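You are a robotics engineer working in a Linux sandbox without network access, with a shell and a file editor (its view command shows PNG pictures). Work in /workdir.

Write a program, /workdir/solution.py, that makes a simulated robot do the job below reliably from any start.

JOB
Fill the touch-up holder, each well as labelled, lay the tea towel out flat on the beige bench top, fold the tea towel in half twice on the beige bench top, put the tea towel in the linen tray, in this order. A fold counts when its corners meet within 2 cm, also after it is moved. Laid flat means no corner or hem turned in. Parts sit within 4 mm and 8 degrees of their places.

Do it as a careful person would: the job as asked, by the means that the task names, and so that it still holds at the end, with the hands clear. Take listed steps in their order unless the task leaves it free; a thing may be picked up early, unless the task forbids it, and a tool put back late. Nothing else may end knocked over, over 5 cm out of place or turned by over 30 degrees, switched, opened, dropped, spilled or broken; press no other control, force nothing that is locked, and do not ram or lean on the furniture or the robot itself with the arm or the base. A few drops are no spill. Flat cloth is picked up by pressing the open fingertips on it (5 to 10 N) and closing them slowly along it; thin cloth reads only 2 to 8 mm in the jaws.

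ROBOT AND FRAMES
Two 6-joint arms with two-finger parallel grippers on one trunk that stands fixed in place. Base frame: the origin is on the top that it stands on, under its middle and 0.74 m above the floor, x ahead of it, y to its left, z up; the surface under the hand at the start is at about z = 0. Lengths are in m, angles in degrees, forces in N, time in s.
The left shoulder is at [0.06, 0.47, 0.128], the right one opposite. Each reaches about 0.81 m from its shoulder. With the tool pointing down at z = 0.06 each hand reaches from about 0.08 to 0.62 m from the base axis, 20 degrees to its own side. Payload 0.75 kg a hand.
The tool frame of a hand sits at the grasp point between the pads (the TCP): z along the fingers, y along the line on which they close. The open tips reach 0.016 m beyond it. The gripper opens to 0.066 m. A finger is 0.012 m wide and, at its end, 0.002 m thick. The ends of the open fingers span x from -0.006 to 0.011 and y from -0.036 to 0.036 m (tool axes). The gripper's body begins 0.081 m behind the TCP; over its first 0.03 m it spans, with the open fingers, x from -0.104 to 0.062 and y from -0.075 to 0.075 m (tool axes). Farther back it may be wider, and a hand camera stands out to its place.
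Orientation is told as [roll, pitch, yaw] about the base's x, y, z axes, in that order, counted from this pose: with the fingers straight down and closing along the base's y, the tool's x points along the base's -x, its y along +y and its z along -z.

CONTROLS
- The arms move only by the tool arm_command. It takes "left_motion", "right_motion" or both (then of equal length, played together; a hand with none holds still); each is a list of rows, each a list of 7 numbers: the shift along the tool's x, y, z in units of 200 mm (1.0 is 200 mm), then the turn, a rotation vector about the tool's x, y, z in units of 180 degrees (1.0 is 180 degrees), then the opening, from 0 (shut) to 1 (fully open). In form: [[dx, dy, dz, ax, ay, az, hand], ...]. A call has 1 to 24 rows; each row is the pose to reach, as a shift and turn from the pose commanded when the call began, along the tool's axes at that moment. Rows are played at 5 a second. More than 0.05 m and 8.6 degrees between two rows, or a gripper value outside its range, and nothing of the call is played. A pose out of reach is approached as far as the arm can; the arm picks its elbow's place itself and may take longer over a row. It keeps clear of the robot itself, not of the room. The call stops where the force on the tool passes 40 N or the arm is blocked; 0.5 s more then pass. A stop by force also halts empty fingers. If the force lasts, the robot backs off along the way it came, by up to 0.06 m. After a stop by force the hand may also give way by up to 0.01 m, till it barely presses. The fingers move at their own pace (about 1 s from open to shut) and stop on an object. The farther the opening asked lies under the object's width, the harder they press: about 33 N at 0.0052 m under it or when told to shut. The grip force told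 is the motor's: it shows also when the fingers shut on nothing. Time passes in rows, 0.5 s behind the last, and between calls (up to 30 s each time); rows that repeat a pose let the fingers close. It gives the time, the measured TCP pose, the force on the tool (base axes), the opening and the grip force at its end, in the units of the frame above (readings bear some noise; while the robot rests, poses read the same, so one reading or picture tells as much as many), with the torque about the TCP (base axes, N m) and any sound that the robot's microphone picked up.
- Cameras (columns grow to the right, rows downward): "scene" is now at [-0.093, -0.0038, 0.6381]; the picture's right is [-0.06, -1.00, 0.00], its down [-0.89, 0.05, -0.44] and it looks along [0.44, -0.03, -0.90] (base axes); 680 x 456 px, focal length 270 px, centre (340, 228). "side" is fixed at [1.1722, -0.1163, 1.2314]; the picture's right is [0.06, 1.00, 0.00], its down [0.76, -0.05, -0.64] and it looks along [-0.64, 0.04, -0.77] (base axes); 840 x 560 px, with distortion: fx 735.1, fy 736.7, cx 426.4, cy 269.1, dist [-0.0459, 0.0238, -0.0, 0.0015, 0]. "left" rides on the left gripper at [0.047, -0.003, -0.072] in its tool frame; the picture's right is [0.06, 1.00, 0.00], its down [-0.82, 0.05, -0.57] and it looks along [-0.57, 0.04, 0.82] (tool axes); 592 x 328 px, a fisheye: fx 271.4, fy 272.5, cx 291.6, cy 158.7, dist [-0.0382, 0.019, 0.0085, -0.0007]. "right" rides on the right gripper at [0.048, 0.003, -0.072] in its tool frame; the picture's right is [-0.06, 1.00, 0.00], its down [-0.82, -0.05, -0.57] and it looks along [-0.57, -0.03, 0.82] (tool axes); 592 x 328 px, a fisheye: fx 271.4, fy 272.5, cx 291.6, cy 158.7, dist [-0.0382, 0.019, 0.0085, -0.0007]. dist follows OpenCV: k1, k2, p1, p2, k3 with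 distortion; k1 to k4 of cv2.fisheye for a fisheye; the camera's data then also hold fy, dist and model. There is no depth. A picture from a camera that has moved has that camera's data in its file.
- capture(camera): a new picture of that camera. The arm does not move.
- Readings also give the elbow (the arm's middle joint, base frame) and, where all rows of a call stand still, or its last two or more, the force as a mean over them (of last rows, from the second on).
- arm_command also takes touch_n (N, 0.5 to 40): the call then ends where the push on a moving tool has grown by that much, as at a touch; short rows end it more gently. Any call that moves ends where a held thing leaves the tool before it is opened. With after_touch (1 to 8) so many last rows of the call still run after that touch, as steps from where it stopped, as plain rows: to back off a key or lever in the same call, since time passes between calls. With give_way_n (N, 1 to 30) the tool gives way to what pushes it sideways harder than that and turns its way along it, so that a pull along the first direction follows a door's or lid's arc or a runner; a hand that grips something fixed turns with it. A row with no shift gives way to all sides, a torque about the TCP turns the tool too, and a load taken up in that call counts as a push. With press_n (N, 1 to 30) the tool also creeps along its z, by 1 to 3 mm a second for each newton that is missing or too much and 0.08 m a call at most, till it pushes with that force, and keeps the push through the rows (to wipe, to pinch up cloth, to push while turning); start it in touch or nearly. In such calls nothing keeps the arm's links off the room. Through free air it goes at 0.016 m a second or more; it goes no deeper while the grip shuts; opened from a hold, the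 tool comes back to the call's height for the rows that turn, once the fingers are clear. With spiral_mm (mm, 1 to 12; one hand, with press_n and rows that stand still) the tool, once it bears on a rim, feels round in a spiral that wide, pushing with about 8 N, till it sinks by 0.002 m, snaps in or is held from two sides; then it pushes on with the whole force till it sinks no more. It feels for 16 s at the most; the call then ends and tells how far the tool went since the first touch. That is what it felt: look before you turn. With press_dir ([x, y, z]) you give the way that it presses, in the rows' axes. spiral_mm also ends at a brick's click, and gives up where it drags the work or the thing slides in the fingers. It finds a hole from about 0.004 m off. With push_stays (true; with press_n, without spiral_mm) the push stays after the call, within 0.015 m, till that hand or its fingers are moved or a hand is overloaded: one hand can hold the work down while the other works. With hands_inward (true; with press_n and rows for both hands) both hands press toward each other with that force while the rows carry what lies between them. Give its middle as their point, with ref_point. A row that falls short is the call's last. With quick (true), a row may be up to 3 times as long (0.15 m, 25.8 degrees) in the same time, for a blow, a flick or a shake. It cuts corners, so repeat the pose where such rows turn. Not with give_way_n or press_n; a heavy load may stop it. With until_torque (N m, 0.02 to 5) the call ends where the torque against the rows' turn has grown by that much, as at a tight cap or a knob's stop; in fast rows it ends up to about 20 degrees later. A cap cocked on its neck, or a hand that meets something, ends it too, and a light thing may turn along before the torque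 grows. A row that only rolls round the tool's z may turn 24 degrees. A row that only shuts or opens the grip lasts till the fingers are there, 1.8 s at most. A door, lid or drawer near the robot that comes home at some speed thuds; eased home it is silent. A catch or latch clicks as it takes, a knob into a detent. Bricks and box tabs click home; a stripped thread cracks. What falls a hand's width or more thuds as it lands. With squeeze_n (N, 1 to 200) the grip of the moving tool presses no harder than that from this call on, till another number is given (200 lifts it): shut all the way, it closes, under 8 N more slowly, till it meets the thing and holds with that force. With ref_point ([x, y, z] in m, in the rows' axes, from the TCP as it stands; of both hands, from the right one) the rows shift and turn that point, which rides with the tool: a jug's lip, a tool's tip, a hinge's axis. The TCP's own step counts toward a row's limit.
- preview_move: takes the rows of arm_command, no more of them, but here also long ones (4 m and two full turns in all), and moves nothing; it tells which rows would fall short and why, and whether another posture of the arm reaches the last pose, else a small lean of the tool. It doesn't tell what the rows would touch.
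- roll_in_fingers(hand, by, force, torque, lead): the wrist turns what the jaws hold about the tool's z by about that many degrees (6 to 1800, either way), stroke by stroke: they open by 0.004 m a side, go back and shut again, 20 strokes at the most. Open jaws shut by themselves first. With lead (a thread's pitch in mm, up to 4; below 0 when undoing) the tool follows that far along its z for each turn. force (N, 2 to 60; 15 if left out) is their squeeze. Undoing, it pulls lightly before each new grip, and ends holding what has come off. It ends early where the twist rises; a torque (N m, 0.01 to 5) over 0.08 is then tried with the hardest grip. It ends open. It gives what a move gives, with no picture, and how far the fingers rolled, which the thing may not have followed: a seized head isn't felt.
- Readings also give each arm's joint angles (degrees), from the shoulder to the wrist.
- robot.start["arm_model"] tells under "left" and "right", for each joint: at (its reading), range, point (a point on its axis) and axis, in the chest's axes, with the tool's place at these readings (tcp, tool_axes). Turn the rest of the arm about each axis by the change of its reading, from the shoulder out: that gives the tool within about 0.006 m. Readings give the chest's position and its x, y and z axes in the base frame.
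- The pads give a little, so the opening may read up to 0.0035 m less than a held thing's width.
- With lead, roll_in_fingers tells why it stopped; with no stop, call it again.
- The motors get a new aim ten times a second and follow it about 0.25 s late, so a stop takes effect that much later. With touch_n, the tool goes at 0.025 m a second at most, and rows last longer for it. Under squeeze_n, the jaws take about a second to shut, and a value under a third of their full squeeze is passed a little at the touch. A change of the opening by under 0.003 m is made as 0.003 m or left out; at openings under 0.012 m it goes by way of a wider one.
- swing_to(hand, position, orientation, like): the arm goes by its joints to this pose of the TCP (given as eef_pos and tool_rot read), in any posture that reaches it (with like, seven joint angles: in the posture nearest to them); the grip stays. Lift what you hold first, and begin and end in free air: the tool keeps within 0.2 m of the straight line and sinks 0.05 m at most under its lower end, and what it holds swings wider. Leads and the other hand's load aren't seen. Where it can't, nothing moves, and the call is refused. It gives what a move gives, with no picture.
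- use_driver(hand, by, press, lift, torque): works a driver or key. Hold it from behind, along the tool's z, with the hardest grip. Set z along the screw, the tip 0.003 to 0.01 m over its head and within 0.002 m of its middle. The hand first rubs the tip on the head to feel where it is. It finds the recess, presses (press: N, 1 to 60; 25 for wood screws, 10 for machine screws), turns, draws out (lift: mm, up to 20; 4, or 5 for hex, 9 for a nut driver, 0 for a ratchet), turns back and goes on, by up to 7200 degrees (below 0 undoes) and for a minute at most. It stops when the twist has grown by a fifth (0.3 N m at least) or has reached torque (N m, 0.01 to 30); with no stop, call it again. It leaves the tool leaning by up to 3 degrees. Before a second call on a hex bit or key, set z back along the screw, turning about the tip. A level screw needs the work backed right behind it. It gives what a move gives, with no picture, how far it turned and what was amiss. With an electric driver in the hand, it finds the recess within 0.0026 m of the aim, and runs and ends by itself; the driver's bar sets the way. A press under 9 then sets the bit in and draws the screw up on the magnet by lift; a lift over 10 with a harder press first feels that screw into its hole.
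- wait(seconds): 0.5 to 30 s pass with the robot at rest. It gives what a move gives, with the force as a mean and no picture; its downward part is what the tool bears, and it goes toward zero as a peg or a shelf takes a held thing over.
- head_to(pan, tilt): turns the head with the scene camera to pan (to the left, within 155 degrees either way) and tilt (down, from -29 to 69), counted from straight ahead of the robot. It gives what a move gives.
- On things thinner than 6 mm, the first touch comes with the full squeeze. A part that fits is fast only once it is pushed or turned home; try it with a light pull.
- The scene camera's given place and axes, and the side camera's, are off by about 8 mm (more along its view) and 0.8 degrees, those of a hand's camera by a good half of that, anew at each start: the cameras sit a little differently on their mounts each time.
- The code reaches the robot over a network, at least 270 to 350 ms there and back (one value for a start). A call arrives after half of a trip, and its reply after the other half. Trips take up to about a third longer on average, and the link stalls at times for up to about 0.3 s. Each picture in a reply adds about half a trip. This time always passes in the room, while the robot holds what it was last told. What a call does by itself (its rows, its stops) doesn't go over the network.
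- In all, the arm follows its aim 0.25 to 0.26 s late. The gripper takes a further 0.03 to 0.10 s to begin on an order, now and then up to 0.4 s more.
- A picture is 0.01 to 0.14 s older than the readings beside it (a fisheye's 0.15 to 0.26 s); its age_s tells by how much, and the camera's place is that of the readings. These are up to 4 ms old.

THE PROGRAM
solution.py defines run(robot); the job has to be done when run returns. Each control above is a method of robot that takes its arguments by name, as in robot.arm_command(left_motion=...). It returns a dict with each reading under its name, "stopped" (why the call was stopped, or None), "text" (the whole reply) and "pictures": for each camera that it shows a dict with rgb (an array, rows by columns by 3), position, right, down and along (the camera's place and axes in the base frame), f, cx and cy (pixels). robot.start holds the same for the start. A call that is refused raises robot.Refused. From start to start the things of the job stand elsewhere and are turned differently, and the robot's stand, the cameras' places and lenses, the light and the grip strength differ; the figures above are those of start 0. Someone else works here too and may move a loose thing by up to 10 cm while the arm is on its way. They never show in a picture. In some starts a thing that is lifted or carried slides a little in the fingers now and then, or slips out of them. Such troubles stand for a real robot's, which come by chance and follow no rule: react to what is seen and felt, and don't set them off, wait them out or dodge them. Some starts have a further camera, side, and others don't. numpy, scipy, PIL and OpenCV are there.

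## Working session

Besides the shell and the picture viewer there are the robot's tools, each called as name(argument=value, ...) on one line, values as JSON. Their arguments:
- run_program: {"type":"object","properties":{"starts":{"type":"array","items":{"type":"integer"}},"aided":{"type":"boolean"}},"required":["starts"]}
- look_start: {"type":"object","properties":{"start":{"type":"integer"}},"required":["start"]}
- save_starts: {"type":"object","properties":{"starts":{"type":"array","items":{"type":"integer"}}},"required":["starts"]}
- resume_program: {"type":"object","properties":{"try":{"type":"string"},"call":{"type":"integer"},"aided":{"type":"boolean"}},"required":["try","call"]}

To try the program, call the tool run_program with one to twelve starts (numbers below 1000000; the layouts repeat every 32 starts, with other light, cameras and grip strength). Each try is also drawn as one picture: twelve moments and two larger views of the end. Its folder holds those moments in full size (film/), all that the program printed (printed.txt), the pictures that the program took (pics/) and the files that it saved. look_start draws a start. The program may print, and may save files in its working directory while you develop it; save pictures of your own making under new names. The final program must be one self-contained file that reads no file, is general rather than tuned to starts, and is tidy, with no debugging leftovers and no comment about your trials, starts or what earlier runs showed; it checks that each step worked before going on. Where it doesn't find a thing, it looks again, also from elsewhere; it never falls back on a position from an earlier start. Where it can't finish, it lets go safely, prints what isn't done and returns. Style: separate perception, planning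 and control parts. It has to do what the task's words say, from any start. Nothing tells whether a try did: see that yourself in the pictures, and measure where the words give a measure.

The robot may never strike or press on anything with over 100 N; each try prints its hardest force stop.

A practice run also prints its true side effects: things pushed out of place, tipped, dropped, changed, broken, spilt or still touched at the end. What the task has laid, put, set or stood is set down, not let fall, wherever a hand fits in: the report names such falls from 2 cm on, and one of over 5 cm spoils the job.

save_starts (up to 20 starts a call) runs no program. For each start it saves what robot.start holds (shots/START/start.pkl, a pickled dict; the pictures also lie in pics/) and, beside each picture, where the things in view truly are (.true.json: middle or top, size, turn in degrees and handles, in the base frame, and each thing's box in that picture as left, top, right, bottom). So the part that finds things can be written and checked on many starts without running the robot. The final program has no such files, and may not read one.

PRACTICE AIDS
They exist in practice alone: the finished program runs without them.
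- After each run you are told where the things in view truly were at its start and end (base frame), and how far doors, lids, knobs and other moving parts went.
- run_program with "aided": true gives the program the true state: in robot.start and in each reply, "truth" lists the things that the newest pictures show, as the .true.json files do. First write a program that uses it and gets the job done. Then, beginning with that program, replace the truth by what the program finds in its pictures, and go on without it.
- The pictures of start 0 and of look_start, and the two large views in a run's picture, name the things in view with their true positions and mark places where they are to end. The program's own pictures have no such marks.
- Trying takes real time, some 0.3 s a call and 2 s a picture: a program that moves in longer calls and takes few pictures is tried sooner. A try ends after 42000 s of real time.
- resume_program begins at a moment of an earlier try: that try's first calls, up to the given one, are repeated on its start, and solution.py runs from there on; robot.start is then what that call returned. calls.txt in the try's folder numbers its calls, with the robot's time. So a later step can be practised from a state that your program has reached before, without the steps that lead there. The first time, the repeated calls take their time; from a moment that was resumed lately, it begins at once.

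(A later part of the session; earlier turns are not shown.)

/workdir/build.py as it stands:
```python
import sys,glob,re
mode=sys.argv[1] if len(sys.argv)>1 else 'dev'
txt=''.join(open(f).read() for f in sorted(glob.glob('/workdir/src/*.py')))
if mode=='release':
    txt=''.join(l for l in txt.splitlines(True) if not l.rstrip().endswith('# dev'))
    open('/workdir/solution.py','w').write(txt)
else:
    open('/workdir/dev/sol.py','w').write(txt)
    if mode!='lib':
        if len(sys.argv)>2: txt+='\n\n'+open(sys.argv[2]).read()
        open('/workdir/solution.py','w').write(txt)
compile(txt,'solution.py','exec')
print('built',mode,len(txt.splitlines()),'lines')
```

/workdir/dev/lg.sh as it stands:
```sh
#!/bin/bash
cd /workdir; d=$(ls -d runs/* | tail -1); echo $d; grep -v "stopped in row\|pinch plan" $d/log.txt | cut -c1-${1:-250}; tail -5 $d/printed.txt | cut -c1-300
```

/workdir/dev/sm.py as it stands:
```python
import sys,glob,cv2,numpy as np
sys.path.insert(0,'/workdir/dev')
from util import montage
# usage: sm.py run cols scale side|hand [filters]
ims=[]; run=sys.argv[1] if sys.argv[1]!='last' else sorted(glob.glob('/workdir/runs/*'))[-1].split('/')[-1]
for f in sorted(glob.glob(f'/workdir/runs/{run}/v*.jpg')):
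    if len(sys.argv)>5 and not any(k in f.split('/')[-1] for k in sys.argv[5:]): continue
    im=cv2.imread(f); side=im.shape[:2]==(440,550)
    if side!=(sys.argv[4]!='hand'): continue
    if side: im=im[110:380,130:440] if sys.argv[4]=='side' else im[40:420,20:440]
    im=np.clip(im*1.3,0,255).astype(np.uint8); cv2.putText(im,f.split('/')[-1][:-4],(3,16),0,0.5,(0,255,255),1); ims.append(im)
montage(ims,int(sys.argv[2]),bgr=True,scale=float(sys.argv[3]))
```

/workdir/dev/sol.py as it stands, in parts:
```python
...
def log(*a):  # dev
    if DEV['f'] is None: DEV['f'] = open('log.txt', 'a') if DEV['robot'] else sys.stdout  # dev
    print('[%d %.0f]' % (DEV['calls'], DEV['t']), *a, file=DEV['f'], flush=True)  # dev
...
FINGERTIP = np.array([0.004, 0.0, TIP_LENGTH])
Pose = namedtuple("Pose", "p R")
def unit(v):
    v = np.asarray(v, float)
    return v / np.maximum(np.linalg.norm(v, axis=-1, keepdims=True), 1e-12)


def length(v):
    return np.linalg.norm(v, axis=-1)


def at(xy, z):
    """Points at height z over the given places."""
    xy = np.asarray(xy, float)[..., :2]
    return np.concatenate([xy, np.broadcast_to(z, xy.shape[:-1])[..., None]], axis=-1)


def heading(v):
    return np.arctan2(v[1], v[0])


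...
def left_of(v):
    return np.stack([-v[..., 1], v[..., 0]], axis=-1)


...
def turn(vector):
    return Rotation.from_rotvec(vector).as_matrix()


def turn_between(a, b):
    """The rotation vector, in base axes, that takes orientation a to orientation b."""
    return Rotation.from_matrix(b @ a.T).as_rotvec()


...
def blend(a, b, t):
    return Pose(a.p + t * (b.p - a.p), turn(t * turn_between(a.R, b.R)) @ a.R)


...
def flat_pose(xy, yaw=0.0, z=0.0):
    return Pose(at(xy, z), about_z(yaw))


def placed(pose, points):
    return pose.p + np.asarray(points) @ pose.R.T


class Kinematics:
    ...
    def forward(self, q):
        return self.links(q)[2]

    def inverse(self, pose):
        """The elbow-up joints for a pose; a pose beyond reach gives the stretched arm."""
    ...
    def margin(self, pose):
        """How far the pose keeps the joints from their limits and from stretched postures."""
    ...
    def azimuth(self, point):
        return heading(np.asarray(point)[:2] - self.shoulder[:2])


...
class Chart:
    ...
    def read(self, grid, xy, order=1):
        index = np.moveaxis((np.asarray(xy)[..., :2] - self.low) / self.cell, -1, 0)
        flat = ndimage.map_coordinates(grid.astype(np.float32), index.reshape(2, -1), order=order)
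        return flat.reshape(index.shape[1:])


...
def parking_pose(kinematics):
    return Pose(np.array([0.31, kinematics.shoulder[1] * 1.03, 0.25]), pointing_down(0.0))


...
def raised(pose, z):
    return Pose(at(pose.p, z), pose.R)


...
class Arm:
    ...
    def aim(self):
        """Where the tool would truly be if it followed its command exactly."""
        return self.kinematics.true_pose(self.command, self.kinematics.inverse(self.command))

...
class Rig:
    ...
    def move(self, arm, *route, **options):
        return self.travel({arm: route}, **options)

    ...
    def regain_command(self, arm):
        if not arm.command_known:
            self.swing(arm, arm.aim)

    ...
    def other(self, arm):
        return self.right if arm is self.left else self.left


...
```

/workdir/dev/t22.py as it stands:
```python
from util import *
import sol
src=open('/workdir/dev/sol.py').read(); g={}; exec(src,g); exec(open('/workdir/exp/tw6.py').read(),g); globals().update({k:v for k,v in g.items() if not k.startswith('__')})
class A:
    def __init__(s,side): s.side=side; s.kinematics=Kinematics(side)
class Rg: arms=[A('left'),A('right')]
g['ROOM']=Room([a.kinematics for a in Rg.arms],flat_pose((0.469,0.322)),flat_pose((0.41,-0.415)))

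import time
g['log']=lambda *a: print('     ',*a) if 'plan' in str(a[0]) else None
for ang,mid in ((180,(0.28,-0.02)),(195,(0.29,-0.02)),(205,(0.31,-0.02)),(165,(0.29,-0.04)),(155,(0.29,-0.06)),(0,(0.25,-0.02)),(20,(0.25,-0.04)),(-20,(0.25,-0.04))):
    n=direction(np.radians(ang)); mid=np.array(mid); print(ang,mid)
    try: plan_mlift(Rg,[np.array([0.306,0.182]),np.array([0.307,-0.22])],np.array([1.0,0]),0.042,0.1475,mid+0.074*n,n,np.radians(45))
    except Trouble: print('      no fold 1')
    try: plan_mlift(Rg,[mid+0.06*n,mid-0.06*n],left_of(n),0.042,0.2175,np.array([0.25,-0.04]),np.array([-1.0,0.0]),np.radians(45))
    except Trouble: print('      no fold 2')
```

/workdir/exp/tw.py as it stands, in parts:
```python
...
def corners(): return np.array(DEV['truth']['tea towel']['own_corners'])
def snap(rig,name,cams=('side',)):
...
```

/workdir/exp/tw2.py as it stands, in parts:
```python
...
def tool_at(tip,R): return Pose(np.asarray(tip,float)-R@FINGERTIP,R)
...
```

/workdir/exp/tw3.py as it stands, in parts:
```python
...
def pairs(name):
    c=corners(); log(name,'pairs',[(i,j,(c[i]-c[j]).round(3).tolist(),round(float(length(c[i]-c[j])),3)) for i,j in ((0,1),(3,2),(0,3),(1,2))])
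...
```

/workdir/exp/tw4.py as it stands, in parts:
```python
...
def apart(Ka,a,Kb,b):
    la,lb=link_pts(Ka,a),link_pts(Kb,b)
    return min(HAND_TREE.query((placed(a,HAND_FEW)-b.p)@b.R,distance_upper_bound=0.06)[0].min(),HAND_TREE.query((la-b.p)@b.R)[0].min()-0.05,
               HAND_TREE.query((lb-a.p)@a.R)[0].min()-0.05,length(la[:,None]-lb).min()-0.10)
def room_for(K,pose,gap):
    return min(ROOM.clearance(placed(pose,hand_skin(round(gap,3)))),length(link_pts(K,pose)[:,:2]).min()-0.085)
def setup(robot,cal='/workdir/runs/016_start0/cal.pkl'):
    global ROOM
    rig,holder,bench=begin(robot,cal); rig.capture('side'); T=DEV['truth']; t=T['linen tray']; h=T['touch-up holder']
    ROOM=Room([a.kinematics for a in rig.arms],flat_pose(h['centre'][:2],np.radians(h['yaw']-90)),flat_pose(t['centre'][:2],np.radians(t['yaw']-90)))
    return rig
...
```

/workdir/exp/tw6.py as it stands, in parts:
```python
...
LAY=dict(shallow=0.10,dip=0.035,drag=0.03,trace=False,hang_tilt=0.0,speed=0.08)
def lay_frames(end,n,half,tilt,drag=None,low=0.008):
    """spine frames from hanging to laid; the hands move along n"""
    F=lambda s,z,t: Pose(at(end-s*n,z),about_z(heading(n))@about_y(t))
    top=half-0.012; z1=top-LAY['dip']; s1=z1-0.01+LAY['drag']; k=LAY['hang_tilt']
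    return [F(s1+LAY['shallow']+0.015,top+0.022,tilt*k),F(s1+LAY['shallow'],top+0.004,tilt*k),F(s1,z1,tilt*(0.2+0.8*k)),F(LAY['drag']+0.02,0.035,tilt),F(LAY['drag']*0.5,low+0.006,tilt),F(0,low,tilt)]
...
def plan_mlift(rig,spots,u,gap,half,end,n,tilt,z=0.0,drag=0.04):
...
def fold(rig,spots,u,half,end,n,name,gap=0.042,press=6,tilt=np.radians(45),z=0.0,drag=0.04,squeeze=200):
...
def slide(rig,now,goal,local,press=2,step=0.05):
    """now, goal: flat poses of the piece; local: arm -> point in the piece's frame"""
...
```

View /workdir/tmp/a.png

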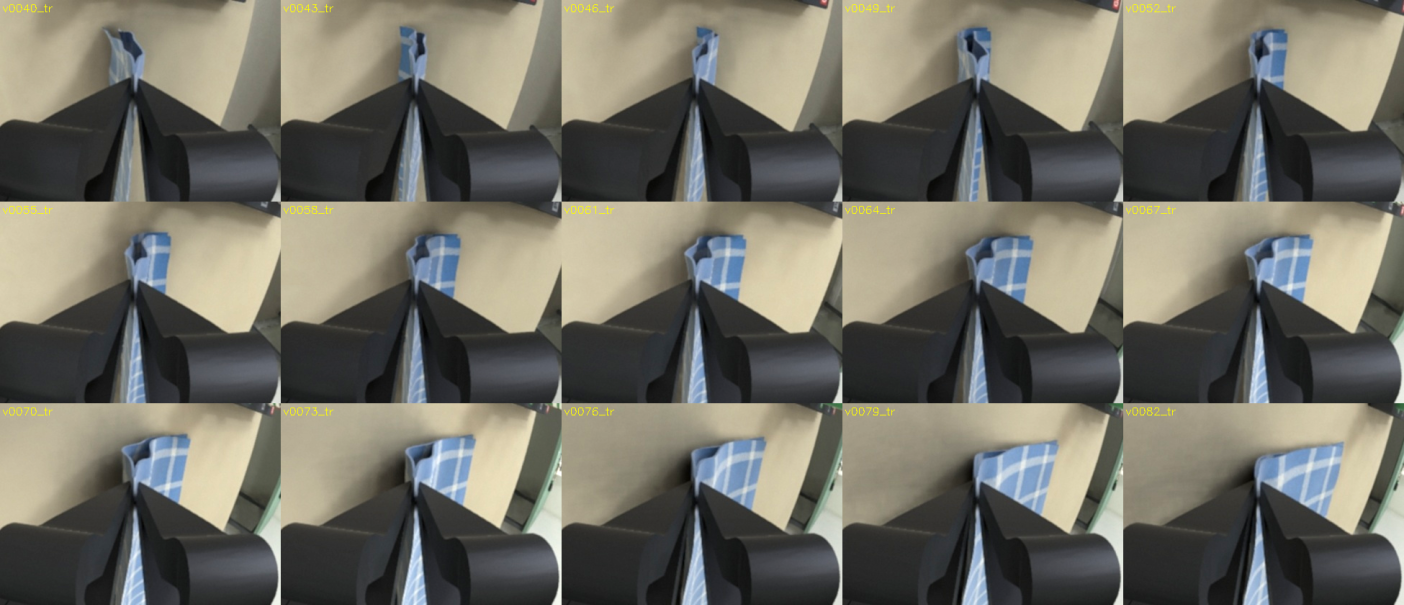

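```bash
cd /workdir && cat >> exp/tw6.py <<'EOF'
def joint_way(K,a,b,n=8):
    p,q=K.inverse(a),K.inverse(b); return [K.forward(p+t*(q-p)) for t in np.linspace(0,1,n+1)[1:]]
def lifted(K,g,z):
    p=at(placed(g,FINGERTIP),z); az=K.azimuth(p); ax=np.array([np.sin(az),-np.cos(az),0])
    for lean in np.arange(0,1.8,0.03):
        h=tool_at(p,turn(ax*lean)@g.R)
        if K.margin(h)>0.1: return h
    return g
def park(rig,*arms):
    for a in sorted(arms,key=lambda a:-abs(tip(a)[1])):
        up=lifted(a.kinematics,a.aim,max(0.13,tip(a)[2])); rig.move(a,up,*joint_way(a.kinematics,up,parking_pose(a.kinematics))); rig.regain_command(a)
def approach(rig,a,g,gap,high):
    K=a.kinematics; over=raised(g,g.p[2]+0.035); b=rig.other(a)
    if length(a.aim.p[:2]-g.p[:2])>0.06 or length(turn_between(a.aim.R,g.R))>0.5:
        s=lifted(K,a.aim,max(tip(a)[2],high-0.016)); best=None
        for back in (0.0,0.04,0.08):
            e=lifted(K,Pose(g.p+at(unit(g.p-b.aim.p)*back,0),g.R),high-0.016); route=[s]+joint_way(K,s,e)+[blend(e,over,0.5),over]
            d=min(apart(K,p,b.kinematics,b.aim) for p in route)
            if best is None or d>best[0]+0.002: best=(d,route)
            if d>0.025: break
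        route=best[1]
    else: route=[raised(a.aim,max(a.aim.p[2],over.p[2])),over]
    log('   route room %.3f apart %.3f'%(min(room_for(K,p,gap) for p in route),min(apart(K,p,b.kinematics,b.aim) for p in route)))
    rig.move(a,*route,gap=gap,rest=2); rig.regain_command(a)
EOF
cat > exp/e27.py <<'EOF'
exec(open('/workdir/exp/tw6.py').read())
def strip(n):
    c=corners()[:,:2]; v=unit(c[3]+c[2]-c[0]-c[1]); f=left_of(v); f=f*np.sign(f@n); return c.mean(0),v,f
def run(robot):
    rig=setup(robot); L,R=rig.arms; LAY.update(hang_tilt=0.3)
    c=corners()[:,:2]; v=unit(c[3]-c[0]); f=-left_of(v); n=np.array([-1.0,0.0])
    fold(rig,[c[3]+0.1475*f-0.014*v,c[0]+0.1475*f+0.014*v],f,0.1475,np.array([0.21,-0.03]),n,'f1')
    m,v,f=strip(n); now=flat_pose(m+0.071*f,heading(v))
    slide(rig,now,flat_pose((0.31,-0.04),np.pi-0.001),{L:np.array([0.15,0.03]),R:np.array([-0.16,-0.03])}); park(rig,L,R); snap(rig,'turned'); pairs('turned')
    m,v,f=strip(np.array([0,-1.0])); c=corners()[:,:2]; hem=max((c[0]+c[3])/2,(c[1]+c[2])/2,key=lambda p:p@f); LAY.update(hang_tilt=0.0,shallow=0.08,drag=0.01,trace=1)
    fold(rig,[hem+0.014*f,m+(0.142-0.014)*f],v,0.2175,np.array([0.40,-0.04]),-n,'f2',z=0.002,tilt=np.radians(40))
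EOF
python3 build.py dev exp/e27.py; cd dev; python3 - <<'EOF'
s=open('t22.py').read().split("import time\ng['log']")[0]
s+='''
n=np.array([1.0,0]); LAY.update(hang_tilt=0.0,shallow=0.08,drag=0.01)
for x in (0.40,0.42,0.44):
  try: plan_mlift(Rg,[np.array([0.31,0.017]),np.array([0.31,-0.097])],np.array([1.0,0]),0.042,0.2175,np.array([x,-0.04]),n,np.radians(40))
  except Trouble: print('none')
print([f.p for f in lay_frames(np.array([0.40,-0.04]),n,0.2175,0.7)])
'''
exec(s)
EOF
```

```text
built dev 1674 lines
[0 0]    options left [0.31  0.017] 3
[0 0]    options right [ 0.31  -0.097] 10
[0 0]    options left [ 0.31  -0.097] 0
[0 0]    options right [0.31  0.017] 0
[0 0]    plan cost 0.76 apart 0.022 [0.188 0.022 0.01 ] [0.118 0.051 0.029] [array([ 30., -90.]), array([  5., -90.])]
[0 0]    options left [0.31  0.017] 1
[0 0]    options right [ 0.31  -0.097] 8
[0 0]    options left [ 0.31  -0.097] 0
[0 0]    options right [0.31  0.017] 0
[0 0]    plan cost 0.85 apart 0.028 [0.079 0.04  0.01 ] [0.06  0.07  0.026] [array([ 30., -90.]), array([ 10., -90.])]
[0 0]    options left [0.31  0.017] 0
[0 0]    options right [ 0.31  -0.097] 5
[0 0]    options left [ 0.31  -0.097] 0
[0 0]    options right [0.31  0.017] 0
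none
[array([ 0.1345, -0.04  ,  0.2275]), array([ 0.1495, -0.04  ,  0.2095]), array([ 0.2295, -0.04  ,  0.1705]), array([ 0.37 , -0.04 ,  0.035]), array([ 0.395, -0.04 ,  0.014]), array([ 0.4  , -0.04 ,  0.008])]
```

resume_program(try="runs/031_start0", call=371, aided=true)

```text
start 0: the program ran to its end; ended at 899 s after 148 calls; force stops 0; side effects: none; picture: runs/043_start0/film.png
truly, at the start (base frame, m): cleaner bottle middle [0.035, 0.133, 0.053], turned -175.0 degrees; swab tube middle [0.122, 0.154, 0.043], turned -133.0 degrees; cavity paint pot middle [0.221, 0.215, 0.03], turned 92.0 degrees; primer pot middle [0.304, 0.379, 0.03], turned -76.0 degrees; thinner bottle middle [0.389, 0.181, 0.04], turned 47.0 degrees; polish jar middle [0.181, 0.385, 0.028], turned 116.0 degrees; grease pot middle [0.268, 0.461, 0.028], turned -78.0 degrees; brush tube middle [0.024, 0.278, 0.043], turned 170.0 degrees; sanding paste pot middle [0.326, 0.313, 0.028], turned -26.0 degrees; tea towel middle [0.434, -0.061, 0.021], its own corners [[0.446, -0.108, 0.002], [0.314, -0.132, 0.01], [0.495, 0.01, 0.03], [0.559, -0.116, 0.001]], 22% lying open; beige bench top top [0.26, -0.02, 0.0], turned 90.0 degrees; tray top [0.41, -0.415, 0.004], turned 90.0 degrees; touch-up holder middle [0.475, 0.32, 0.016], turned 90.0 degrees; linen tray middle [0.41, -0.415, 0.015], turned 90.0 degrees
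truly, at the end (base frame, m): cleaner bottle middle [0.403, 0.261, 0.059], turned -161.0 degrees; swab tube middle [0.402, 0.322, 0.049], turned -78.0 degrees; cavity paint pot middle [0.402, 0.383, 0.036], turned 136.0 degrees; primer pot middle [0.464, 0.262, 0.036], turned -83.0 degrees; thinner bottle middle [0.463, 0.321, 0.046], turned 38.0 degrees; polish jar middle [0.465, 0.382, 0.034], turned 139.0 degrees; grease pot middle [0.525, 0.261, 0.034], turned -100.0 degrees; brush tube middle [0.526, 0.321, 0.049], turned -106.0 degrees; sanding paste pot middle [0.526, 0.382, 0.034], turned -5.0 degrees; tea towel middle [0.324, -0.026, 0.008], its own corners [[0.223, 0.04, 0.001], [0.256, 0.015, 0.001], [0.212, 0.023, 0.004], [0.215, 0.037, 0.001]], 25% lying open; beige bench top top [0.26, -0.02, 0.0], turned 90.0 degrees; tray top [0.41, -0.415, 0.004], turned 90.0 degrees; linen tray middle [0.41, -0.415, 0.015], turned 90.0 degrees; touch-up holder middle [0.469, 0.322, 0.016], turned 90.0 degrees; steel parts dish middle [0.12, 0.81, 0.191], turned 90.0 degrees
```

```bash
cd /workdir && dev/lg.sh 200 | grep -v "options"; python3 dev/sm.py last 4 1.1 side; cp tmp/a.png tmp/b.png; python3 dev/sm.py last 2 0.9 hand f2; python3 -c "
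import cv2,numpy as np
a=cv2.imread('tmp/a.png'); b=cv2.imread('tmp/b.png'); W=max(a.shape[1],b.shape[1])
cv2.imwrite('tmp/a.png',np.vstack([np.pad(i,((0,0),(0,W-i.shape[1]),(0,0))) for i in (b,a)]))"
```

```text
runs/043_start0
[3 0]    plan cost 0.07 apart 0.248 [0.604 0.055 0.021] [0.532 0.053 0.021] [array([  0., -90.]), array([ 0., 90.])]
[3 0]    route room 0.045 apart 0.211
[5 694]    route room 0.068 apart 0.230
[13 707]    level left 0.75/1.30/11 -0.24/-2.11/4 0.12/0.68/9 0.12/-0.24/8 at [0.3084 0.1793 0.0001]
[17 714]    level right -0.08/-0.89/8 -0.27/-0.22/9 at [ 0.3084 -0.2198  0.0027]
[20 720]    closed [(0.0024, array([ 2.1, -3.5,  0.1])), (0.0019, array([1.1, 1.1, 2.7]))]
[21 720]   after pinch corners [[23, -7, 0], [-14, -5, 0], [-15, 1, 0], [20, -1, 0]] sides [247. 427. 253. 437.] open 0.9 top 0.02
[24 724]    gaps 0.0024 0.0019
[27 724]   raised corners [[25, -5, 0], [-16, -3, 0], [-19, 1, 0], [18, 0, 0]] sides [243. 425. 251. 436.] open 0.88 top 0.032
[29 730]   lifted corners [[435, -253, 29], [440, -243, 29], [456, 181, 30], [425, 179, 24]] sides [ 11. 424.  32. 432.] open 0.16 top 0.17
[32 734]    pull [0.401 0.406 0.408] [3.8 5.  8.4]
[33 734] f1hang [[0.441, -0.251, 0.024], [0.445, -0.241, 0.027], [0.456, 0.181, 0.025], [0.433, 0.183, 0.017]] open 0.09 top 0.164 sides [0.011 0.422 0.024 0.434] diag [0.432 0.424]
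[33 734] f1hang pairs [(0, 1, [-0.004, -0.01, -0.003], 0.011), (3, 2, [-0.023, 0.002, -0.008], 0.024), (0, 3, [0.008, -0.434, 0.007], 0.434), (1, 2, [-0.011, -0.422, 0.002], 0.422)]
[34 740]    tips [0.2102 0.174  0.0111] [ 0.208  -0.2365  0.0111]
[35 740] f1down [[0.337, -0.246, 0.006], [0.334, -0.241, 0.008], [0.337, 0.183, 0.003], [0.339, 0.185, 0.001]] open 0.51 top 0.026 sides [0.006 0.424 0.003 0.431] diag [0.429 0.426]
[35 740] f1down pairs [(0, 1, [0.003, -0.005, -0.002], 0.006), (3, 2, [0.002, 0.002, -0.002], 0.003), (0, 3, [-0.002, -0.431, 0.005], 0.431), (1, 2, [-0.003, -0.424, 0.005], 0.424)]
[42 745] f1free [[0.339, -0.249, 0.006], [0.335, -0.244, 0.007], [0.335, 0.177, 0.003], [0.337, 0.18, 0.001]] open 0.51 top 0.011 sides [0.006 0.421 0.004 0.429] diag [0.426 0.424]
[42 745] f1free pairs [(0, 1, [0.004, -0.005, -0.001], 0.006), (3, 2, [0.002, 0.003, -0.002], 0.004), (0, 3, [0.002, -0.429, 0.005], 0.429), (1, 2, [0.0, -0.421, 0.004], 0.421)]
[46 756] f1 [[0.339, -0.249, 0.006], [0.335, -0.244, 0.007], [0.335, 0.177, 0.003], [0.337, 0.18, 0.001]] open 0.51 top 0.011 sides [0.006 0.421 0.004 0.429] diag [0.426 0.424]
[46 756] f1 pairs [(0, 1, [0.004, -0.005, -0.001], 0.006), (3, 2, [0.002, 0.003, -0.002], 0.004), (0, 3, [0.002, -0.429, 0.005], 0.429), (1, 2, [0.0, -0.421, 0.004], 0.421)]
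[46 756]    route room 0.089 apart 0.450
[47 761]    route room 0.088 apart 0.177
[52 771]    slide 1 [array([236., 113.,  -0.]), array([ 299., -191.,    3.])] dist 0.3112 apart 0.175 room [np.float64(0.102), np.float64(0.077)] [np.float64(1.2), np.float64(3.2)]
[53 773]    slide 2 [array([208., 101.,  -0.]), array([ 344., -178.,    4.])] dist 0.3109 apart 0.176 room [np.float64(0.068), np.float64(0.09)] [np.float64(1.2), np.float64(4.7)]
[54 775]    slide 3 [array([182.,  78.,  -1.]), array([ 389., -156.,    4.])] dist 0.3120 apart 0.170 room [np.float64(0.047), np.float64(0.117)] [np.float64(4.6), np.float64(3.7)]
[55 777]    slide 4 [array([162.,  48.,  -2.]), array([ 425., -126.,    4.])] dist 0.3151 apart 0.147 room [np.float64(0.026), np.float64(0.147)] [np.float64(3.3), np.float64(3.6)]
[56 779]    slide 5 [array([151.,  12.,  -2.]), array([452., -91.,   4.])] dist 0.3177 apart 0.108 room [np.float64(0.043), np.float64(0.183)] [np.float64(3.1), np.float64(2.7)]
[57 780]    slide 6 [array([150., -29.,  -3.]), array([467., -48.,   4.])] dist 0.3181 apart 0.066 room [np.float64(0.059), np.float64(0.159)] [np.float64(3.4), np.float64(2.7)]
[64 794] turned [[0.535, 0.014, 0.005], [0.53, 0.01, 0.007], [0.105, 0.031, 0.003], [0.102, 0.034, 0.001]] open 0.51 top 0.012 sides [0.007 0.426 0.005 0.433] diag [0.43  0.429]
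[64 794] turned pairs [(0, 1, [0.005, 0.004, -0.002], 0.007), (3, 2, [-0.003, 0.003, -0.002], 0.005), (0, 3, [0.433, -0.02, 0.004], 0.433), (1, 2, [0.425, -0.021, 0.004], 0.426)]
[65 794]    plan cost 0.77 apart 0.021 [0.184 0.022 0.01 ] [0.114 0.05  0.029] [array([ 30., -93.]), array([  5., -93.])]
[65 794]    route room 0.072 apart 0.428
[66 800]    route room 0.118 apart 0.021
[75 817]    level left 0.58/0.97/3 0.18/-0.73/9 0.17/-0.83/8 0.57/0.81/9 0.32/-0.80/7 0.32/-0.38/8 at [0.3194 0.0001 0.0022]
[80 825]    level right 0.46/1.28/4 -0.16/-1.65/6 -0.16/-0.32/10 at [ 0.3131 -0.1032  0.0035]
[83 831]    closed [(0.0033, array([ 3.1, -7. ,  0.1])), (0.0027, array([2.2, 3.9, 1.5]))]
[84 831]   after pinch corners [[-14, -9, 0], [-14, -9, 0], [23, -6, 0], [23, -6, 0]] sides [  7. 389.   5. 397.] open 0.46 top 0.025
[87 836]    gaps 0.0033 0.0025
[90 836]   raised corners [[-21, -6, 0], [-21, -6, 0], [20, -7, 0], [20, -7, 0]] sides [  7. 385.   5. 392.] open 0.46 top 0.031
[92 842]   lifted corners [[131, 22, 10], [143, 21, 29], [117, 19, 28], [120, 35, 26]] sides [22. 26. 16. 23.] open 0.09 top 0.234
[95 846]    pull [0.1   0.104 0.106] [ 8.9 10.2 14.2]
[96 846] f2hang [[0.145, 0.024, 0.013], [0.143, 0.029, 0.035], [0.122, 0.008, 0.032], [0.137, 0.019, 0.022]] open 0.1 top 0.232 sides [0.023 0.03  0.021 0.013] diag [0.034 0.017]
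[96 846] f2hang pairs [(0, 1, [0.002, -0.005, -0.022], 0.023), (3, 2, [0.015, 0.011, -0.01], 0.021), (0, 3, [0.008, 0.005, -0.009], 0.013), (1, 2, [0.021, 0.021, 0.003], 0.03)]
[98 848]      tip s,z -258.0 210.0 corners behind [-10.  -8.  17.   3.] z [10. 31. 30. 20.]
[100 850]      tip s,z -251.0 204.0 corners behind [-8. -7. 17.  2.] z [ 5. 26. 25. 14.]
[102 852]      tip s,z -237.0 201.0 corners behind [-10.  -7.  21.   3.] z [ 4. 25. 23. 11.]
[104 853]      tip s,z -222.0 192.0 corners behind [-9. -8. 18.  2.] z [ 1. 15. 14.  2.]
[106 855]      tip s,z -207.0 183.0 corners behind [ 5. -9. 32. 16.] z [1. 4. 6. 1.]
[108 857]      tip s,z -190.0 175.0 corners behind [22.  8. 47. 34.] z [1. 1. 1. 1.]
[110 859]      tip s,z -174.0 167.0 corners behind [39. 21. 63. 50.] z [1. 1. 1. 1.]
[112 861]      tip s,z -158.0 152.0 corners behind [56. 25. 78. 72.] z [2. 1. 1. 1.]
[114 862]      tip s,z -143.0 137.0 corners behind [73. 40. 92. 86.] z [1. 1. 2. 1.]
[116 864]      tip s,z -127.0 122.0 corners behind [ 92.  56. 110. 105.] z [1. 1. 2. 1.]
[118 866]      tip s,z -112.0 106.0 corners behind [111.  71. 128. 123.] z [1. 1. 3. 1.]
[120 868]      tip s,z -97.0 92.0 corners behind [127.  86. 144. 140.] z [1. 1. 3. 1.]
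[122 870]      tip s,z -81.0 75.0 corners behind [144. 102. 160. 156.] z [1. 1. 3. 1.]
[124 871]      tip s,z -66.0 60.0 corners behind [159. 117. 174. 170.] z [1. 1. 3. 1.]
[126 873]      tip s,z -50.0 45.0 corners behind [168. 130. 182. 178.] z [1. 1. 3. 1.]
[128 875]      tip s,z -35.0 29.0 corners behind [175. 142. 190. 185.] z [1. 1. 3. 1.]
[130 877]      tip s,z -22.0 19.0 corners behind [182. 150. 196. 192.] z [1. 1. 3. 1.]
[132 879]      tip s,z -10.0 10.0 corners behind [182. 151. 195. 191.] z [1. 1. 3. 1.]
[134 881]      tip s,z -5.0 7.0 corners behind [183. 151. 193. 190.] z [1. 1. 4. 1.]
[134 881]    tips [0.395  0.0108 0.0069] [ 0.3957 -0.0943  0.0068]
[135 881] f2down [[0.213, 0.031, 0.001], [0.244, 0.004, 0.001], [0.202, 0.014, 0.004], [0.206, 0.028, 0.001]] open 0.25 top 0.028 sides [0.041 0.043 0.015 0.008] diag [0.02  0.045]
[135 881] f2down pairs [(0, 1, [-0.031, 0.027, 0.0], 0.041), (3, 2, [0.004, 0.014, -0.003], 0.015), (0, 3, [0.007, 0.003, 0.0], 0.008), (1, 2, [0.042, -0.01, -0.003], 0.043)]
[139 886]    SHORT right hand out of reach, approached as far as the arm can row 2 (row 2: joint 2 at its end (1 is at the shoulder); short by 0.004 m and 0.0 degrees)
[142 886] f2free [[0.224, 0.041, 0.001], [0.256, 0.015, 0.001], [0.213, 0.025, 0.004], [0.217, 0.039, 0.001]] open 0.26 top 0.03 sides [0.041 0.044 0.015 0.007] diag [0.02  0.046]
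[142 886] f2free pairs [(0, 1, [-0.032, 0.026, 0.0], 0.041), (3, 2, [0.004, 0.014, -0.003], 0.015), (0, 3, [0.007, 0.002, 0.0], 0.007), (1, 2, [0.043, -0.01, -0.003], 0.044)]
[148 899] f2 [[0.223, 0.04, 0.001], [0.256, 0.015, 0.001], [0.212, 0.023, 0.004], [0.215, 0.037, 0.001]] open 0.25 top 0.031 sides [0.041 0.045 0.015 0.009] diag [0.02  0.047]
[148 899] f2 pairs [(0, 1, [-0.033, 0.025, 0.0], 0.041), (3, 2, [0.003, 0.014, -0.003], 0.015), (0, 3, [0.008, 0.003, 0.0], 0.009), (1, 2, [0.044, -0.008, -0.003], 0.045)]
```

```bash
cd /workdir; ls; wc -l src/*.py exp/tw*.py exp/e27.py; ls runs | tail -5
```

```text
build.py
dev
exp
pics
runs
shots
solution.py
src
start0
tmp
    31 src/00_head.py
   234 src/10_geometry.py
   228 src/20_see_base.py
   153 src/21_see_holder.py
   233 src/22_see_containers.py
   197 src/30_plan.py
   176 src/40_control.py
    90 src/50_setup.py
   319 src/51_fill.py
   107 exp/tw.py
   252 exp/tw2.py
    75 exp/tw3.py
   138 exp/tw4.py
    69 exp/tw5.py
   113 exp/tw6.py
    11 exp/e27.py
  2426 total
039_start0
040_start0
041_start0
042_start0
043_start0
```

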